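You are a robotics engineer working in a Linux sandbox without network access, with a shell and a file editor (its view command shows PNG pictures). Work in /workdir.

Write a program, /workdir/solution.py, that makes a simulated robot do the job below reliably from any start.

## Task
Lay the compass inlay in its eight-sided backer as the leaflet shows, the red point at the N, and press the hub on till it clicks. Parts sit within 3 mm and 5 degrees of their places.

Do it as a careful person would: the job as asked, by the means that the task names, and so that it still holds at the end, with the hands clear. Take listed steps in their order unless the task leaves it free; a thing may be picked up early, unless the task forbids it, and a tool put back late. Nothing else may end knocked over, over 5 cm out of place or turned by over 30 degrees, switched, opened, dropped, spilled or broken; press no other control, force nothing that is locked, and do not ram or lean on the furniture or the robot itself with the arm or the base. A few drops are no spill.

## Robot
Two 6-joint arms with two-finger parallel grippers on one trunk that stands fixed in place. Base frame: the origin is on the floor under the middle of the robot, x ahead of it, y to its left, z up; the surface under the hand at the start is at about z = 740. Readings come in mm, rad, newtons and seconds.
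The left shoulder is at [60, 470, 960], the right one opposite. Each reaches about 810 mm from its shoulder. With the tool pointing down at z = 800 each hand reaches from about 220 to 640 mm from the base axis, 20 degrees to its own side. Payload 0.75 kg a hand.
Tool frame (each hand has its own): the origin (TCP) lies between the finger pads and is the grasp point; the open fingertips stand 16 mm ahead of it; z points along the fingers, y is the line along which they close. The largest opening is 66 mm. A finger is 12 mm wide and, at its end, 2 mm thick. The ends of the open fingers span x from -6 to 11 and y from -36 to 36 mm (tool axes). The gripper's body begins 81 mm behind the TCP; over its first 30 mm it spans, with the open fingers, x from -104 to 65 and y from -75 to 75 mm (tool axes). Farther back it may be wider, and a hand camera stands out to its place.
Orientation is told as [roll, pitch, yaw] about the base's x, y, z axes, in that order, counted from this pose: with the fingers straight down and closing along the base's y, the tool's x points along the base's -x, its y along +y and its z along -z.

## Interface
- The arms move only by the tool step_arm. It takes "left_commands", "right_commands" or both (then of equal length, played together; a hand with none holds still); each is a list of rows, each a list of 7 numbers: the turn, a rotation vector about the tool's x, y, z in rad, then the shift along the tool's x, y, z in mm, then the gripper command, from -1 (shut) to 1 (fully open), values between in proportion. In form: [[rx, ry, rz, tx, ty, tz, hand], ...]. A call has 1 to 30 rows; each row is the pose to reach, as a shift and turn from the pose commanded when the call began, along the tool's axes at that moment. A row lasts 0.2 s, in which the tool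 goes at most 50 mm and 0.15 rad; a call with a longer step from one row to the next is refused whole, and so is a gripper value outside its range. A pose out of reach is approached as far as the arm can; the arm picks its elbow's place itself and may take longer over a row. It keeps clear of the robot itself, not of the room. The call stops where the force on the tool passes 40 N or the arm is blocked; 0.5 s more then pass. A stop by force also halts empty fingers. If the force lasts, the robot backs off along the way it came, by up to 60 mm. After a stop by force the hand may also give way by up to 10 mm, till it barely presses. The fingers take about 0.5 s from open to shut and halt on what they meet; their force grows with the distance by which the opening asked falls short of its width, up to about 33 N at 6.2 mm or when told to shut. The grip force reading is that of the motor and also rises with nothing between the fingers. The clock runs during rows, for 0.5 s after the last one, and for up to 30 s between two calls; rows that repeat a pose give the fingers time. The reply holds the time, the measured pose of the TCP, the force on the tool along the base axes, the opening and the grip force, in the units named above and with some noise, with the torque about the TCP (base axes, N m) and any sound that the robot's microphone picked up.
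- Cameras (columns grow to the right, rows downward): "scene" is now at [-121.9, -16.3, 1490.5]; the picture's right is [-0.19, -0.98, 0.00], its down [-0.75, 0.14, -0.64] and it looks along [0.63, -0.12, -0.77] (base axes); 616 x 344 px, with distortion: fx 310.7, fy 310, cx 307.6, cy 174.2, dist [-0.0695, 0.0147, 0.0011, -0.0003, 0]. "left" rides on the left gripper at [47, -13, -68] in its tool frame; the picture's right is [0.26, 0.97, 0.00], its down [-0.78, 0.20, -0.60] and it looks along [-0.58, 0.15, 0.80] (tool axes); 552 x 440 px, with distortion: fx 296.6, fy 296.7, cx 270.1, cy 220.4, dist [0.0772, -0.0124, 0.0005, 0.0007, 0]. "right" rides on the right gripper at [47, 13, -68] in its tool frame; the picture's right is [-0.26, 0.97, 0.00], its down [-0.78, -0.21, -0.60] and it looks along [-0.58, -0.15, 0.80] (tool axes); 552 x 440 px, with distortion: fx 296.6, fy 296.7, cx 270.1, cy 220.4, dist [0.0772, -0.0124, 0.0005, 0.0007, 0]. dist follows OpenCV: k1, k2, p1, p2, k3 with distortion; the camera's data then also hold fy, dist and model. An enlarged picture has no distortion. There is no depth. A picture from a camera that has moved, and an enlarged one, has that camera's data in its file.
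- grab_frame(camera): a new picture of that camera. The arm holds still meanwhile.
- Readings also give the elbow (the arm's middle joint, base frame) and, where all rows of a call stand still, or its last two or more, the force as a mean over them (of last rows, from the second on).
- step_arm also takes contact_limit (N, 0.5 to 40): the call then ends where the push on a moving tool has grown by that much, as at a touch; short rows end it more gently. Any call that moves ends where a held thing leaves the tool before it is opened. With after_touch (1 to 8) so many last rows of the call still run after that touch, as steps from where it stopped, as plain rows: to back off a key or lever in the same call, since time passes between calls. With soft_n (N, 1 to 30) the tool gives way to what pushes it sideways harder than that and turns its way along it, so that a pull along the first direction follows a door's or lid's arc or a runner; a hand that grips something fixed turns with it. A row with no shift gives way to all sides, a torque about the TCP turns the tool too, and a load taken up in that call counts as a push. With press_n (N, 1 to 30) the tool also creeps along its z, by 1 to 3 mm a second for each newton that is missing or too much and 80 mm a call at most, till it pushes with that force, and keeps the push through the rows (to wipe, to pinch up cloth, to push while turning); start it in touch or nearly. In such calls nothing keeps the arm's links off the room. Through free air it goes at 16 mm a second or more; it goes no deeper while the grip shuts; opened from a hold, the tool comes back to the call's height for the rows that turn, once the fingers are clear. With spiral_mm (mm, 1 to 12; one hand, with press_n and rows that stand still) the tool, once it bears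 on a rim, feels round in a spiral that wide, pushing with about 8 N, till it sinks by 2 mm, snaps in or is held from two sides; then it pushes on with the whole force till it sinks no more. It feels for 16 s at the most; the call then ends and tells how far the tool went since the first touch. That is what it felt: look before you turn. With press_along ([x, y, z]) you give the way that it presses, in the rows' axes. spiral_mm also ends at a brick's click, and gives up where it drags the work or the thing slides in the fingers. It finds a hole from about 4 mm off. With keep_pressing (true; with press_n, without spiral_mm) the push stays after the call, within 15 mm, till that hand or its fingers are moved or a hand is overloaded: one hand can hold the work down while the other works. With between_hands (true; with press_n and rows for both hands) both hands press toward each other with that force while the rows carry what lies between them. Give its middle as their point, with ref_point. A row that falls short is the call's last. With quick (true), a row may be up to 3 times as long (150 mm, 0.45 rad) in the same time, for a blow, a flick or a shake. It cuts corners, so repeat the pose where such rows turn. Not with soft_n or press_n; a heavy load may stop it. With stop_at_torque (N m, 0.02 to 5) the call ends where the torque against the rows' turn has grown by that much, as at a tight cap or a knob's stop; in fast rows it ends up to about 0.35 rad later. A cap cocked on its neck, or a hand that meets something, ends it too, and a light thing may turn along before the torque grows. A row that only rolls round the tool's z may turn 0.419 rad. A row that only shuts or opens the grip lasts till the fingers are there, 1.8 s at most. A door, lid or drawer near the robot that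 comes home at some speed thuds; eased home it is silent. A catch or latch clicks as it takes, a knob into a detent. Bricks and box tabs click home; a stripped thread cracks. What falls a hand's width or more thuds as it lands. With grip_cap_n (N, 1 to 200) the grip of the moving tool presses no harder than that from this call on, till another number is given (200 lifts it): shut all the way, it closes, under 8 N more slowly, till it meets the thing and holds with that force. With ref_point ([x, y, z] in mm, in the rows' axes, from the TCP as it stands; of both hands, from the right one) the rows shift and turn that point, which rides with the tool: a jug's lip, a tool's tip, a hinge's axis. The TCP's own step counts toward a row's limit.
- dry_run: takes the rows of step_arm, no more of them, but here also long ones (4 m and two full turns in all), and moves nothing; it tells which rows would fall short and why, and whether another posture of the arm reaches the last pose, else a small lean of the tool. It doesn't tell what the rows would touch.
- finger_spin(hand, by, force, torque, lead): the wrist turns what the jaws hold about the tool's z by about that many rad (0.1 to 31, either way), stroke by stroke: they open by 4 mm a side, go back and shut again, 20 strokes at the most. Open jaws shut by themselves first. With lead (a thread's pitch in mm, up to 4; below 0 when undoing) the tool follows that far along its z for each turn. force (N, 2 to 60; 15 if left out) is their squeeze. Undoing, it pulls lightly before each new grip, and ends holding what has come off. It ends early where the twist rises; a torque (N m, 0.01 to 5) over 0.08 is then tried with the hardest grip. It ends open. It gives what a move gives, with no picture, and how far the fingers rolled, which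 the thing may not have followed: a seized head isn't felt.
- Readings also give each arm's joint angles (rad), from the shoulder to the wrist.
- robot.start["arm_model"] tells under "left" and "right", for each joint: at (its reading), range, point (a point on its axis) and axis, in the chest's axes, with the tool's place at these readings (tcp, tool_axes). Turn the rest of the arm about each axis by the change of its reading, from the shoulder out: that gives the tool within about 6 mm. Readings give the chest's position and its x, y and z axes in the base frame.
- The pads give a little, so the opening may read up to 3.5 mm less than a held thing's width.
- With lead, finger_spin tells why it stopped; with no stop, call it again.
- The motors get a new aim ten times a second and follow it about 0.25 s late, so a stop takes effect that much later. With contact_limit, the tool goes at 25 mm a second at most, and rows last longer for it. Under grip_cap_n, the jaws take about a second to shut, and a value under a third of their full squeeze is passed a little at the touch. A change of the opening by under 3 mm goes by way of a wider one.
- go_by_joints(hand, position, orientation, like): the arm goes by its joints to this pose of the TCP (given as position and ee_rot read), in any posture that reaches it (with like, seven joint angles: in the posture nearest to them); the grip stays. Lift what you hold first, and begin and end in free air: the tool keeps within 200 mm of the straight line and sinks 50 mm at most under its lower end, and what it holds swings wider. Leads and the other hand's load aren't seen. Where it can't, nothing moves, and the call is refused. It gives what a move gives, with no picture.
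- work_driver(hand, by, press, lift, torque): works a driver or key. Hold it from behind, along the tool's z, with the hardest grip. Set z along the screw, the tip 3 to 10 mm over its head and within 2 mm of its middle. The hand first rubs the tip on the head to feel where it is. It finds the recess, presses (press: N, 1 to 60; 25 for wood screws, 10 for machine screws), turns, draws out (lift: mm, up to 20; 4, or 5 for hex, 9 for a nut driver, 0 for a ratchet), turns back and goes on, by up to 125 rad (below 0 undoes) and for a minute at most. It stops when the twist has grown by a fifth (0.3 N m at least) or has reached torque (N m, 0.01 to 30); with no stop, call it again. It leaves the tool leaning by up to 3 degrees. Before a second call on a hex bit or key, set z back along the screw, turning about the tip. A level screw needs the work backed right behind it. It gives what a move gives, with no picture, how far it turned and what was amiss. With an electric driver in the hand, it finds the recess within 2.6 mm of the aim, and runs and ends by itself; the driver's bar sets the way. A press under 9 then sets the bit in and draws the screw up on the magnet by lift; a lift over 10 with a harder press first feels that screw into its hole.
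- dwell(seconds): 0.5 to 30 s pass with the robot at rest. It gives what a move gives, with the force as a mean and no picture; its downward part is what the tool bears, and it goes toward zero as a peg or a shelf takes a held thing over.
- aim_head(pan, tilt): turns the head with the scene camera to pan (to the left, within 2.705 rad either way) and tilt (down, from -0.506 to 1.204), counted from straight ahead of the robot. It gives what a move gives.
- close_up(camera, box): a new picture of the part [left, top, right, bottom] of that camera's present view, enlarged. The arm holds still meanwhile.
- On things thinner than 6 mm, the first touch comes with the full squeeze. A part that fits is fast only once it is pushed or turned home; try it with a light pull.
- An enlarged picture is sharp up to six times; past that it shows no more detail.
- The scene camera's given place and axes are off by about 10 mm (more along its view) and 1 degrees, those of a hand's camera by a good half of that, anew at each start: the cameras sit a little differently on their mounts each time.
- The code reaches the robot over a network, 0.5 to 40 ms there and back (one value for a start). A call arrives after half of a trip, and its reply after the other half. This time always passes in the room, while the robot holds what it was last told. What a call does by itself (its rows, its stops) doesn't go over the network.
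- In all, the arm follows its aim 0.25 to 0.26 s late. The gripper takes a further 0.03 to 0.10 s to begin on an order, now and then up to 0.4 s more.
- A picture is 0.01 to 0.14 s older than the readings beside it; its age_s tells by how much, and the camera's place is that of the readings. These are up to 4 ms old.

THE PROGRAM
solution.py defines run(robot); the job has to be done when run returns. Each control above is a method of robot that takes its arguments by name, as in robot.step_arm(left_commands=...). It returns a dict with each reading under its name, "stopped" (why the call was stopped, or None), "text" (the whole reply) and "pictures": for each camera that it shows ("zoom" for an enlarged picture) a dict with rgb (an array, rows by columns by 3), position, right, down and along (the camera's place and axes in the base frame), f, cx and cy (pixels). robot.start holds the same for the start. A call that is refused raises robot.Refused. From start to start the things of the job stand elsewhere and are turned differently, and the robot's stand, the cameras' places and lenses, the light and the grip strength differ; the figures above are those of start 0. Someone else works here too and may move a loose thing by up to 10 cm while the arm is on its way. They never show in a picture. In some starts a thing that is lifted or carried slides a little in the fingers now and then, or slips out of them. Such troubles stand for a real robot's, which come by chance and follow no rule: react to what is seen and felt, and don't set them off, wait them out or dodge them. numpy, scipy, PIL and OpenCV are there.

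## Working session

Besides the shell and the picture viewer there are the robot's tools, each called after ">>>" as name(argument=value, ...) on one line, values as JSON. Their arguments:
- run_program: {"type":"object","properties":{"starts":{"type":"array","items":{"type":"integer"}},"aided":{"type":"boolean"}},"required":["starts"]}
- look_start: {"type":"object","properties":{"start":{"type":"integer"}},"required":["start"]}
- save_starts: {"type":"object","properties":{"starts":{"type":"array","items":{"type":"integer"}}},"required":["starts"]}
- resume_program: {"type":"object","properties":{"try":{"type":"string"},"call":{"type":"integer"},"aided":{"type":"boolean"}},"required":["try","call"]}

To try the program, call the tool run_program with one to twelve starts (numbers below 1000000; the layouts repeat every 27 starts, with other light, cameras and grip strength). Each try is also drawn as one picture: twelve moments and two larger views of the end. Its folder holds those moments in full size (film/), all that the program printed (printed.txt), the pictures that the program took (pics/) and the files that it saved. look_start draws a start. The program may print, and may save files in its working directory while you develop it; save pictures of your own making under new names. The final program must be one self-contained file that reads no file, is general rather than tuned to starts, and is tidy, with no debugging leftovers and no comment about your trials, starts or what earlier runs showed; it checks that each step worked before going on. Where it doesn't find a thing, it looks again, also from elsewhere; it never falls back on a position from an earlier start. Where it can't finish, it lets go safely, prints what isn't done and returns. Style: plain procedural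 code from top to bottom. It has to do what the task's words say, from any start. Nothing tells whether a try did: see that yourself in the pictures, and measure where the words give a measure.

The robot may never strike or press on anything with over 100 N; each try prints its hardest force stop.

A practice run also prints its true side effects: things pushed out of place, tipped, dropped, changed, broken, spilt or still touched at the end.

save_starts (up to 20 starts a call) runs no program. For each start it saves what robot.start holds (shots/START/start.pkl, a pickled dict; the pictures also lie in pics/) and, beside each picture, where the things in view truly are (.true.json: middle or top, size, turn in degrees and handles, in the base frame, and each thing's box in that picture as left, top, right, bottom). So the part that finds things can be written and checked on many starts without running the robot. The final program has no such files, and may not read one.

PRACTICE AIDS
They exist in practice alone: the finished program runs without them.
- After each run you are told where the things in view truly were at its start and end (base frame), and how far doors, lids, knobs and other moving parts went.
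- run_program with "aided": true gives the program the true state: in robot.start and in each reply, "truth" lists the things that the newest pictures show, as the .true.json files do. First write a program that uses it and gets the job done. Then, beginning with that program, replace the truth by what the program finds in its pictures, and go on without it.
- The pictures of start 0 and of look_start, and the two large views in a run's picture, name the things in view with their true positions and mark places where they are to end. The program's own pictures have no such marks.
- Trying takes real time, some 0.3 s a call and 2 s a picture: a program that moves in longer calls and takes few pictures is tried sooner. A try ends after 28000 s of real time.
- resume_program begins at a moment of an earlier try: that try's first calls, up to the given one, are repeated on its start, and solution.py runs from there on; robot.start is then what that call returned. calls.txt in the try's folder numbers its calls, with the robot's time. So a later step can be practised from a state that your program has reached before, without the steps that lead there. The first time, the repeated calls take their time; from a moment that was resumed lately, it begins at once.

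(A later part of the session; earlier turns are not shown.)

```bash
def seat_grasps(kind):
    """The grasps from straight above that leave the fingers room beside the seated pieces, the best first."""
    if kind == "hub":
        return [new_grasp(kind, 0, 0, HUB_SIDE - 6.5, turn) for turn in np.arange(8) * np.pi / 4]
    alongs, depth = {"short": ((1, 1), 7.5), "brown": ((15, -15), 10)}.get(kind, ((0, 0), 10))
    return [new_grasp(kind, 0, along, HEIGHT - depth, turn) for along, turn in zip(alongs, (0, np.pi))]


@functools.lru_cache(maxsize=None)
def all_grasps(kind, stance):
    """Grasps that are good enough to carry a piece to another spot, as (cost, grasp), the best first."""
    alongs = (0,) if kind == "hub" else (0, -18, 18, -34, 34) if kind in BORDERS else (0, -11, 11, 22)
    turns = [(turn, 0) for turn in range(0, 360, 30)] if (kind, stance) == ("hub", 0) else itertools.product((0, 180), (0, -18, 18))
    grasps, frame = [], stances(kind)[stance]
    for along, (turn, skew), pitch, roll in itertools.product(alongs, turns, range(-42, 43, 7), range(-30, 31, 6)):
        grasp, top = new_grasp(kind, stance, along, 0, *np.radians([turn + skew, pitch, roll])), min(slice_of(kind, stance, along)[:, 2].max(), HUB_SIDE)
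        opened, shut = (carry(frame @ grasp["tool"], np.reshape(finger_rings(grasp["width"] + extra, 0), (8, 3)))[:, 2] for extra in (14, 0))
        height = max(3.5 - opened.min(), top - 12 - shut.max())
        if height + max(shut[:4].min(), shut[4:].min()) < top - 5:
            cost = abs(along) / 3 + abs(skew) / 1.5 + abs(pitch) / 3 + (pitch / 14) ** 2 + abs(roll) * 0.8 + (roll / 6) ** 2
            grasps.append((cost, dict(grasp, tool=inv(frame) @ shifted(0, 0, height) @ frame @ grasp["tool"])))
            if (pitch, roll) == (0, 0):     # the same by the upper edge alone, for where something lies close
                grasps.append((cost + 8, dict(grasp, tool=inv(frame) @ shifted(0, 0, top - 5) @ frame @ grasp["tool"])))
    return sorted(grasps, key=lambda pair: pair[0])


def whim(world):
    """A chance share of a cost, so that what went wrong isn't tried the same way again."""
    return RANDOM.uniform(0, 6 * max(0, world["troubles"] - 1))


def room_to_grasp(arm, heights, where, grasp):
    """The opening with which the arm can take this grasp on a piece that lies there, or None."""
    tool = where @ grasp["tool"]
    if margin_of(joints_for(arm["side"], tool)) > -0.5:
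        opening = next((opening for opening in np.round(grasp["width"]) + (22, 17, 13, 9, 7) if hand_fits(heights, tool, opening)), None)
        if opening and reaches(arm, tool, shifted(0, 0, CLEAR + 5) @ tool):
            return opening
    return None


def any_grasp(world, arm, piece):
    """The arm's best way to pick a piece up, as (cost, grasp, opening), or None."""
    heights, best = heights_round(world, piece), None
    for cost, grasp in all_grasps(piece["kind"], stance_of(piece)):
        if best and cost >= best[0]:
            break
        opening = room_to_grasp(arm, heights, piece["pose"], grasp)
        if opening:
            crowding = max(0, 15 - hand_room(world, piece["pose"] @ grasp["tool"]))
            cost += crowding + (grasp["width"] + 22 - opening) / 2 + whim(world)
            best = (cost, grasp, opening) if crowding < 40 and (not best or cost < best[0]) else best
    return best


def seat_of(world, place):
    """The pose in which a piece sits at this place."""
    _, eighths, distance = PLACES[place]
    return world["things"][0]["pose"] @ level(0, 0, FLOOR, eighths * np.pi / 4) @ shifted(distance, 0, 0)


def entry_poses(kind):
    """A piece's way into its pocket, in the frame of its seat: tilted, one end first, along the pocket and down."""
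    if kind == "hub":
        return [shifted(0, 0, height) for height in (34, 24, 3, -4)]
    pivot, tilt, start = {"brown": (BORDER[1][0], 0.16, -3), "orange": (BORDER[0][0], -0.11, 7),
                          "short": (SHORT[2][0], 0.13, -6)}.get(kind, (LONG[2][0], 0.10, -7))
    push = 4 * np.sign(pivot)
    return [shifted(pivot + slide, 0, height) @ pose((0, angle, 0)) @ shifted(-pivot, 0, 0)
            for slide, height, angle in ((start, 28, tilt), (start, 9, tilt), (start, 0.5, tilt), (push, 0, tilt), (push, -1.5, 0), (0, -4, 0))]


def grasps_for(world, place):
    """The seat grasps with which the left hand reaches this place."""
    kind, seat = PLACES[place][0], seat_of(world, place)
    return [grasp for grasp in seat_grasps(kind)
            if reaches(world["arms"]["left"], *[seat @ step @ grasp["tool"] for step in entry_poses(kind)], margin=0.02)]


def seat_grasp(world, heights, where, grasps):
    """The first of these grasps that the left hand can take on a piece that lies there, with its opening, or None."""
    for grasp in grasps:
        opening = room_to_grasp(world["arms"]["left"], heights, where, grasp)
        if opening and hand_room(world, where @ grasp["tool"]) > 8:
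            return grasp, opening
    return None


def find_spot(world, arm, grasps):
    """A free spot for the held piece, off the backer's way, where the left hand can take one of the grasps, if any are given."""
    piece = arm["held"]
    heights, stance, base = heights_round(world, piece), stances(piece["kind"])[stance_of(piece)], base_of(piece)
    outline = carry(stance, edge_points(piece["kind"]))[::5]
    if stance_of(piece):    # with room to tip it over
        outline = np.vstack([outline + (0, y, 0) for y in (-12, 10, 32, 54)])
    room, spots = room_map((heights > 0) | ~world["bare"] | world["way"]), []
    for x, y in itertools.product(np.arange(250, 700, 14), np.arange(-560, 600, 14)):
        outs = [np.hypot(x - SHOULDER[0], y - SHOULDER[1] * SIDES[side]) for side in {arm["side"], "left" if grasps else arm["side"]}]
        if 270 < min(outs) and max(outs) < 680 and room[cells([(x, y)])][0] > 22:
            strain = sum(max(0, out - 530) for out in outs) / 4 + norm(base[:2, 3] - (x, y)) / 25 + whim(world)
            for yaw in np.arange(16) * np.pi / 8:
                spot = level(x, y, TABLE, yaw)
                gap = room[cells(carry(spot, outline))].min()
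                if gap > 9:
                    spots.append((strain + max(0, 28 - gap) + abs(wrap(yaw - yaw_of(base))), spot @ stance))
    for _, spot in sorted(spots, key=lambda pair: pair[0]):
        tool = spot @ inv(arm["grip"])
        if (margin_of(joints_for(arm["side"], tool)) > -0.3 and hand_room(world, tool) > 15
                and hand_fits(heights, shifted(0, 0, 4) @ tool, round(arm["width"]) + 16)
                and reaches(arm, tool, shifted(0, 0, CLEAR + 5) @ tool, margin=0.05)
                and (not grasps or seat_grasp(world, heights, spot, grasps))):
            return spot
    return None


def miss_of(arm, target):
    """From the fingertips to where they should be."""
    return carry(target, FINGERTIP) - carry(tool_of(arm), FINGERTIP)


def pick_up(world, arm, piece, grasp, opening):
    take_turn(world, arm)
    arm["opening"] = opening
    for _ in range(2):
        travel(arm, lifted(arm, piece["pose"] @ grasp["tool"], max(CLEAR, corners_of(piece)[:, 2].max() - TABLE + 18)))
        if not sees(look(world, arm), piece):
            raise RuntimeError(f"the {piece['kind']} piece isn't where it was")
        target = piece["pose"] @ grasp["tool"]
        if norm(miss_of(arm, target)[:2]) < 10:
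            break
    glide(arm, shifted(0, 0, 25) @ target, target)
    if 2 < norm(miss_of(arm, target)) < 7:
        glide(arm, target)
    if norm(miss_of(arm, target)) > 5:
        raise RuntimeError(f"the fingers don't get down beside the {piece['kind']} piece")
    set_fingers(arm, 0)
    piece["doubt"] = 4.0
    if arm["width"] < 0.5 * grasp["width"]:
        raise RuntimeError(f"the fingers missed the {piece['kind']} piece")
    arm["held"], arm["taken from"], arm["grip"] = piece, piece["pose"], inv(tool_of(arm)) @ piece["pose"]
    arm["grip"][1, 3] = inv(grasp["tool"])[1, 3]
    glide(arm, lifted(arm, shifted(0, 0, 20) @ tool_of(arm), CLEAR))


def let_go(arm, extra):
    """Open the fingers by so much."""
    arm["held"].update(pose=tool_of(arm) @ arm["grip"], doubt=3.0)
    set_fingers(arm, min(66, arm["width"] + extra))
    arm["held"] = None


def tip_over(arm, piece):
    """Turn the piece that lies between the open fingers by a quarter, pushing its upper edge round its far lower one."""
    base, section = base_of(piece), slice_of(piece["kind"], stance_of(piece), 0)
    lever = np.array([section[:, 1].min() - 3 - section[:, 1].max(), section[:, 2].max() - 7])
    set_fingers(arm, 48)
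    tool, path = tool_of(arm), []
    for angle in np.linspace(0, -1.25, 6):
        tip = carry(pose((angle, 0, 0), (0, section[:, 1].max() + 24, 0)), (0, *lever))
        path.append(shifted(*(carry(base, tip) - carry(tool, FINGERTIP))) @ tool)
    glide(arm, *path, pace=3)
    arm["world"]["stale"] = True


def put_down(world, arm, grasps=()):
    """Lay the held piece on a free spot, else back where it came from, and turn it up if it lies on its side."""
    piece = arm["held"]
    spots = (find_spot(world, arm, wanted) for wanted in ([grasps, ()] if grasps and stance_of(piece) == 0 else [()]))
    spot = next((spot for spot in spots if spot is not None), arm["taken from"])
    note("put", spot[:2, 3], np.degrees(yaw_of(spot)), spot is arm["taken from"])
    target = spot @ inv(arm["grip"])
    travel(arm, lifted(arm, target, 30))
    glide(arm, shifted(0, 0, 8) @ target, shifted(0, 0, -1.5) @ target, pace=6)
    if miss_of(arm, target)[2] < -9 and world["troubles"] < 3:
        raise RuntimeError("something lies on the spot")
    let_go(arm, 14)
    piece["pose"] = spot if spot is arm["taken from"] else flattened(piece)
    if stance_of(piece) and spot is not arm["taken from"]:
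        tip_over(arm, piece)
    glide(arm, lifted(arm, tool_of(arm), CLEAR + 10))
    if spot is arm["taken from"]:
        raise RuntimeError(f"there is no free spot for the {piece['kind']} piece")


def move_aside(world, wanted, grasps=()):
    """Carry a piece to a free spot with whichever hand takes it best; if none can, carry off a piece that hems it in."""
    for piece in sorted(loose_in(world), key=lambda piece: norm((piece["pose"] - wanted["pose"])[:3, 3])):
        ways = [(any_grasp(world, arm, piece), arm) for arm in world["arms"].values()
                if norm((piece["pose"] - wanted["pose"])[:3, 3]) < 90
                and np.hypot(*(piece["pose"][:3, 3] - SHOULDER * (1, SIDES[arm["side"]], 1))[:2]) < 820]
        ways = [(way[0] + 3 * (arm["side"] == "right"), arm, way[1:]) for way, arm in ways if way]
        if ways:
            _, arm, way = min(ways, key=lambda choice: choice[0])
            pick_up(world, arm, piece, *way)
            look(world, arm)
            return put_down(world, arm, grasps if piece is wanted else ())
    raise RuntimeError(f"no hand can take the {wanted['kind']} piece")


E
cat > src/h_job.py <<'E'
# ---------------------------------------------------------------- moving the backer
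def choose_station(world):
    """Where the left hand reaches all of the backer from straight above: on the bare table, and best straight off a side."""
    backer, room = world["things"][0]["pose"], room_map(~world["bare"])
    rim, choices = raised(polygon(RIM), 0), []
    for x, y in itertools.product(np.arange(STAND + RIM, 500, 4), np.arange(100, 300, 4)):
        way = np.array([x, y]) - backer[:2, 3]
        if 400 < np.hypot(x - SHOULDER[0], y - SHOULDER[1]) < 436 and room[cells(carry(level(x, y, 0, yaw_of(backer)), rim))].min() > 10:
            aslant = abs(wrap(8 * (np.arctan2(way[1], way[0]) - yaw_of(backer))) / 8)
            choices.append((norm(way) * (1 + 1.2 * aslant), x, y))
    if not choices:
        raise RuntimeError("there is no room for the backer within reach")
    return np.array(min(choices)[1:])


def lower_to_rim(world, grasp, opening):
    """Bring the left hand down to this pose in the backer's frame, and give that pose."""
    arm, backer = world["arms"]["left"], world["things"][0]
    take_turn(world, arm)
    arm["opening"] = opening
    travel(arm, lifted(arm, backer["pose"] @ grasp, CLEAR + 10))
    if not sees(look(world, arm), backer):
        raise RuntimeError("the backer isn't where it was")
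    target = backer["pose"] @ grasp
    glide(arm, shifted(0, 0, 25) @ target, target, pace=6)
    if norm(miss_of(arm, target)) > 4:
        raise RuntimeError("the fingers don't get down at the backer's rim")
    world["stale"] = True
    return target


def side_towards(backer, way, eighths):
    """Of these sides, the one that faces this way best, as a turn of the backer's frame."""
    return max((level(0, 0, 0, k * np.pi / 4) for k in eighths), key=lambda turn: (backer["pose"] @ turn)[:3, 0] @ way)


def draw_backer(world, goal):
    """Take the backer by its rim, at the empty side that faces the goal best, and draw it over the table."""
    arm, backer = world["arms"]["left"], world["things"][0]
    way = np.r_[goal - backer["pose"][:2, 3], 0]
    side = side_towards(backer, way, [PLACES[place][1] for place in empty_places(world) if PLACES[place][0] in BORDERS])
    grasps = [side @ level((CHANNEL[1] + RIM) / 2, 0, FLOOR + 0.5, turn) @ DOWN @ shifted(*-FINGERTIP) for turn in (np.pi / 2, -np.pi / 2)]
    target = lower_to_rim(world, min(grasps, key=lambda tool: abs(joints_to(arm, backer["pose"] @ tool)[5])), 26)
    set_fingers(arm, 0)
    glide(arm, *[shifted(*(way * share + 16 * unit(way) - (0, 0, 6))) @ target for share in (0.1, 1)], pace=7)
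    moved = -miss_of(arm, target) * (1, 1, 0)
    note("drawn", arm["width"], miss_of(arm, target), way)
    move_things(assembly_of(world), shifted(*moved))
    glide(arm, shifted(*moved + (0, 0, 1)) @ target, pace=4)
    note("force")
    set_fingers(arm, 24)
    glide(arm, lifted(arm, tool_of(arm), CLEAR))


def push_backer(world, goal):
    """Push the backer towards a goal with two fingertips, at the side that faces away from it."""
    arm, backer = world["arms"]["left"], world["things"][0]
    way = np.r_[goal - backer["pose"][:2, 3], 0]
    side = side_towards(backer, way, range(8))
    ahead, across = (backer["pose"] @ side)[:3, :2].T
    way = (way @ ahead) * (ahead + np.clip((way @ across) / (way @ ahead), -0.15, 0.15) * across)
    target = lower_to_rim(world, side @ pose((0, -0.2, 0), (-RIM - 14, 0, 10)) @ DOWN @ shifted(*-FINGERTIP), 66)
    glide(arm, shifted(*(way + 20 * unit(way) + (0, 0, 3))) @ target, pace=7)
    moved = -miss_of(arm, target) * (1, 1, 0) - 9 * ahead
    note("pushed", miss_of(arm, target), way)
    move_things(assembly_of(world), shifted(*moved))
    glide(arm, shifted(*(moved - 6 * ahead)) @ target, pace=5)
    glide(arm, lifted(arm, tool_of(arm), CLEAR))


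def bring_backer(world):
    """Take the next step to get the backer within reach: clear its way, survey the way, draw it along."""
    backer, goal = world["things"][0]["pose"], choose_station(world)
    rims = np.vstack([carry(level(*at, 0, yaw_of(backer)), raised(polygon(RIM), 0)) for at in (backer[:2, 3], goal)])
    room = room_map(cover(empty_map(), rims, 1) > 0)
    world["way"] = room < 14
    blocking = [piece for piece in loose_in(world) if room[cells(carry(piece["pose"], edge_points(piece["kind"])))].min() < 12
                and unit(piece["pose"][:2, 3] - backer[:2, 3]) @ unit(goal - backer[:2, 3]) > -0.35]
    if blocking:
        move_aside(world, max(blocking, key=lambda piece: norm(piece["pose"][:2, 3] - goal)))
    elif not all(arm["parked"] for arm in world["arms"].values()):
        survey(world)
    else:
        draw_backer(world, goal)
        world["way"][:] = False


# ---------------------------------------------------------------- laying the pieces
def empty_places(world):
    return [place for place in range(len(PLACES)) if place not in [thing["place"] for thing in world["things"]]]


def seat_piece(world, place):
    """Set the held piece into its place."""
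    arm, kind = world["arms"]["left"], PLACES[place][0]
    entry = entry_poses(kind)
    travel(arm, seat_of(world, place) @ shifted(0, 0, 4) @ entry[0] @ inv(arm["grip"]))
    for _ in range(4):
        view = look(world, arm)
        if not view["holds"] or not sees(view, world["things"][0]):
            raise RuntimeError(f"the {kind} piece doesn't show over its place")
        path = [seat_of(world, place) @ step @ inv(arm["grip"]) for step in entry]
        glide(arm, *path[:2], pace=5)
        note("over", arm, world, place)
        glide(arm, *path[2:], pace=2)
        note("in", arm, world, place)
        if (inv(seat_of(world, place)) @ tool_of(arm) @ arm["grip"])[2, 3] < (4 if kind == "hub" else 1.3):
            return
        glide(arm, path[0])
    raise RuntimeError(f"the {kind} piece doesn't go in")


def note(*args):
    pass


def press_hub(world, place):
    """Press the held hub down, harder step by step, till it clicks."""
    arm = world["arms"]["left"]
    home = seat_of(world, place) @ inv(arm["grip"])
    for depth in (7, 10, 14):
        if not clicked(world):
            glide(arm, shifted(0, 0, -depth) @ home, pace=2)
            note("in", arm, world, place)
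    if not clicked(world):
        raise RuntimeError("the hub doesn't click")


def check_seat(world, piece, place):
    """Look from the side whether a piece is down in its place; note it as seated if so, else where it lies."""
    arm, border = world["arms"]["left"], piece["kind"] in BORDERS
    piece.update(pose=seat_of(world, place), place=place, detail=PLATE - FLOOR)
    world["things"][0]["doubt"], arm["opening"] = 2.0, 66.0
    sides = [piece["pose"] @ level(0, 0, 62, turn + (not border) * np.pi / 2) @ shifted(-26, 0, 0) @ DOWN @ shifted(*-FINGERTIP) for turn in (0, np.pi)]
    travel(arm, max(sides, key=lambda tool: min(margin_of(joints_to(arm, tool)), 0.1) - 0.01 * abs(joints_to(arm, tool) - arm["joints"]).max()))
    view = look(world, arm)
    seat = piece["pose"] = seat_of(world, place)
    group = new_group([piece], seat, (0.05, 0.05, 0, 0 if border else 1, border, 3))
    refine(view, world["things"], [group], (9, 6, 4, 3, 2))
    rise, share = (corners_of(piece) - carry(seat, shape_of(piece)["starts"]))[:, 2], agreement(view, world["things"], [piece])
    note("check", rise.max(), rise.min(), group["moved"][3:5], share)
    if clicked(world) if piece["kind"] == "hub" else share[0] > FITS and rise.max() < 2.4:
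        piece["pose"] = seat
        return True
    piece.update(place=None, detail=0)
    return False


def lay(world, place):
    """Seat the held piece, let go and make sure of it."""
    arm = world["arms"]["left"]
    piece = arm["held"]
    seat_piece(world, place)
    if piece["kind"] == "hub":
        press_hub(world, place)
    let_go(arm, 6.5)
    glide(arm, lifted(arm, tool_of(arm), CLEAR + 10))
    if not check_seat(world, piece, place):
        raise RuntimeError(f"the {piece['kind']} piece doesn't sit in its place")
    world["stale"] |= place >= len(PLACES) - 2


def fill_place(world, place):
    """Lay a piece in this place, or else bring one to where the left hand can take it there."""
    kind, grasps = PLACES[place][0], grasps_for(world, place)
    pieces = sorted((piece for piece in loose_in(world) if piece["kind"] == kind), key=lambda piece: norm(piece["pose"][:3, 3] - SHOULDER))
    if not pieces:
        world["lost"] = 0
        raise RuntimeError(f"no {kind} piece is found")
    for piece in pieces:
        way = seat_grasp(world, heights_round(world, piece), piece["pose"], grasps)
        if way:
            pick_up(world, world["arms"]["left"], piece, *way)
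            return lay(world, place)
    return move_aside(world, pieces[world["troubles"] // 2 % len(pieces)], grasps)


# ---------------------------------------------------------------- the job
def calibrate(world, arm):
    """Find how the camera sits on the hand, and look at the kit from a few sides to learn the arm's errors."""
    robot, side, sign = world["robot"], arm["side"], SIDES[arm["side"]]
    share, arm["mount"] = true_mount(robot.start["pictures"][side], read_tool(robot.start, side), 66)
    take_turn(world, arm)
    for x, y, height, yaw, lean in ((440, 130, 170, -0.8, 0), (470, 130, 120, 0.6, 0), (520, 150, 100, -2.0, 0.2),
                                    (610, 260, 90, -0.4, 0.45), (450, 260, 90, 2.0, 0)):
        outward = unit(np.array([x, y]) - SHOULDER[:2]) * (1, sign)
        travel(arm, pose(lean * np.array([outward[1], -outward[0], 0]), (x, y * sign, TABLE + height)) @ level(0, 0, 0, yaw * sign) @ DOWN)
        look(world, arm)
    if len(arm["sightings"]) < 3:
        raise RuntimeError(f"the {side} hand's camera doesn't find the kit")


def next_step(world):
    """Do the next thing that there is to do; false once all is done."""
    backer, places = world["things"][0], empty_places(world)
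    unready = [arm for arm in world["arms"].values() if len(arm["sightings"]) < 3]
    strays = [piece for piece in loose_in(world) if stance_of(piece) or not lies_flat(piece)]
    if world["stale"]:
        survey(world)
    elif unready:
        calibrate(world, unready[-1])
    elif len(missing_from(world["things"])) > world["lost"]:
        seek(world)
    elif strays:
        piece = max(strays, key=lambda piece: corners_of(piece)[:, 2].mean())
        move_aside(world, piece, grasps_for(world, places[0]) if piece["kind"] == PLACES[places[0]][0] else ())
    elif not all(grasps_for(world, place) for place in places):
        bring_backer(world)
    elif places:
        fill_place(world, places[0])
    elif norm(backer["pose"][:2, 3] - world["home"]) > 30:
        push_backer(world, world["home"] - 10 * unit(world["home"] - backer["pose"][:2, 3]))
    else:
        return False
    return True


def make_safe(world):
    """After a trouble: rise, put down what a hand still holds, and leave the table to be surveyed anew."""
    world["stale"] = True
    for arm in world["arms"].values():
        if arm["parked"]:
            continue
        send(arm, [arm["aim"]] * 2)
        if arm["held"] and arm["width"] < 8:
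            world["things"], arm["held"] = [thing for thing in world["things"] if thing is not arm["held"]], None
        if not arm["held"] and arm["opening"] == 0:
            set_fingers(arm, min(66, arm["width"] + 8))
        glide(arm, lifted(arm, tool_of(arm), CLEAR + 10))
        if arm["held"]:
            go_to(arm, tool_at(arm["side"], arm["joints"]))
            look(world, arm)
            put_down(world, arm)
        park(arm)


def run(robot):
    world = {"robot": robot, "things": [new_thing("backer", shifted(0, 0, TABLE))], "way": empty_map() > 0,
             "head": None, "stale": True, "troubles": 0, "lost": 0}
    world["arms"] = {side: new_arm(world, side) for side in SIDES}
    fewest, steps, safe = len(PLACES), 0, True
    while world["troubles"] < 14:
        try:
            if not safe:
                make_safe(world)
                safe = True
            if world["troubles"] >= 10 or steps > 70:
                break
            if not next_step(world):
                print("The inlay is laid, and the hub has clicked on.")
                return
        except (RuntimeError, robot.Refused) as trouble:
            print("Trouble:", trouble)
            note("TROUBLE " + str(trouble))
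            world["troubles"], safe = world["troubles"] + 1, False
        steps += 1
        if len(empty_places(world)) < fewest:
            fewest, steps, world["troubles"] = len(empty_places(world)), 0, 0
    print("Not done:", ", ".join(PLACES[place][0] for place in empty_places(world)) or "putting the backer back")
E
python3 - <<'E'
t=open('/workdir/dev/tail.py').read()
t=t.replace("missing_from(w)","missing_from(w['things']),'strays',[(p['kind'],stance_of(p),_p(base_of(p)),round(np.degrees(tilt_of(base_of(p))))) for p in loose_in(w) if stance_of(p) or not lies_flat(p)]")
t=t.replace("if ': [' not in l and not l.startswith((","if ': [' not in l and not l.startswith(('stops so far','stopped in',")
t=t.replace("    elif tag.startswith('TROUBLE')","    elif tag=='force': say('  F',_last[0]['left_wrist_force'])\n    elif tag.startswith('TROUBLE')")
t=t.replace("{**a,'robot':None}","{**a,'robot':None,'world':None}").replace("a['robot']=robot","a['robot']=robot;a['world']=world")
t=t.replace("np.arcsin(g['tool'][2,:2])","np.arcsin((p['pose']@g['tool'])[2,:2])")
t=t.replace("_wrap('lay',None","_wrap('seek',None,lambda r,w:say('seek',missing_from(w['things'])))\n_wrap('tip_over',lambda a,p:say('tip over'))\n_wrap('lay',None")
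open('/workdir/dev/tail.py','w').write(t)
E
cat > dev/t_survey.py <<'E'
import sys,pickle,json,time;sys.path.insert(0,'/workdir/dev')
from lib import *
import lib
from mont import mont
np.set_printoptions(suppress=True,precision=1,linewidth=200)
ims=[]
for s in map(int,sys.argv[1:]):
    log,rec,st=pickle.load(open(f'/workdir/runs/012_start{s}/log.pkl','rb'))
    views=[new_view(l['pic']) for l in log if l['cam']=='scene']
    class R:
        start=pickle.load(open(f'/workdir/shots/{s}/start.pkl','rb'))
        def aim_head(s,**k):pass
    w={"robot": R(), "things": [new_thing("backer", shifted(0, 0, TABLE))], "way": empty_map() > 0,"head": None, "stale": True, "troubles": 0, "lost": 0}
    w['arms']={side:dict(new_arm(w,side),parked=True) for side in SIDES}
    lib.head_views=lambda r:views
    t0=time.time();survey(w);t1=time.time()
    out=[]
    for p in loose_in(w):
        ways=[any_grasp(w,a,p) for a in w['arms'].values() if np.hypot(*(p["pose"][:3, 3] - SHOULDER * (1, SIDES[a["side"]], 1))[:2]) < 820]
        ways=[x for x in ways if x]
        if not ways: out.append((p['kind'],p['pose'][:2,3].round().tolist(),None))
        else:
            x=min(ways,key=lambda x:x[0])
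            if x[0]>22: out.append((p['kind'],p['pose'][:2,3].round().tolist(),round(x[0]),np.degrees(np.arcsin((p['pose']@x[1]['tool'])[2,:2])).round().tolist(),round(hand_room(w,p['pose']@x[1]['tool']))))
    print(s,len(w['things']),'%.1fs %.1fs'%(t1-t0,time.time()-t1),[p['kind'] for p in loose_in(w) if stance_of(p) or not lies_flat(p)],choose_station(w),out)
    im=np.clip(even_colours(mosaic(views,2.))['image'],0,255).astype(np.uint8)[:,:,::-1].copy()
    im[abs(w['room']['image'])<2.5]=(0,0,255);ims.append(im)
    w['robot']=None
    for a in w['arms'].values():a['robot']=None
    pickle.dump(w,open(f'/workdir/runs/012_start{s}/world.pkl','wb'))
mont(ims,2,'/workdir/pics/a.png',0.9)
E
sh dev/mk.sh main0; python3 dev/t_survey.py 0 1 2 3 4 5 6 7 8 9
```

```text
0 18 13.1s 13.6s [] [394. 192.] []
1 18 12.6s 13.7s [] [386. 184.] []
2 18 11.3s 7.4s [] [394. 192.] [('long', [731.0, 300.0], 23, [28.0, 5.0], 44), ('brown', [710.0, -397.0], 26, [0.0, 18.0], 71)]
3 18 17.0s 16.0s [] [398. 196.] [('long', [560.0, 421.0], 22, [21.0, -6.0], 16), ('orange', [752.0, -307.0], 23, [-42.0, -0.0], 23)]
4 18 13.1s 7.5s [] [402. 200.] []
5 18 17.2s 16.1s [] [386. 184.] [('orange', [734.0, -251.0], 23, [-42.0, -0.0], 19), ('long', [744.0, 355.0], 68, [-35.0, -19.0], 25)]
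6 18 11.8s 11.3s [] [406. 208.] [('long', [719.0, 372.0], 23, [-28.0, 5.0], 30), ('long', [644.0, 522.0], 50, [0.0, 12.0], -21)]
7 18 15.2s 10.4s [] [386. 184.] [('long', [721.0, 456.0], 36, [-14.0, 12.0], -2)]
8 18 11.4s 15.6s [] [398. 196.] [('long', [601.0, 514.0], 30, [0.0, 18.0], 11)]
9 18 14.1s 8.6s [] [406. 208.] [('long', [755.0, 252.0], 27, [42.0, 0.0], 22)]
```

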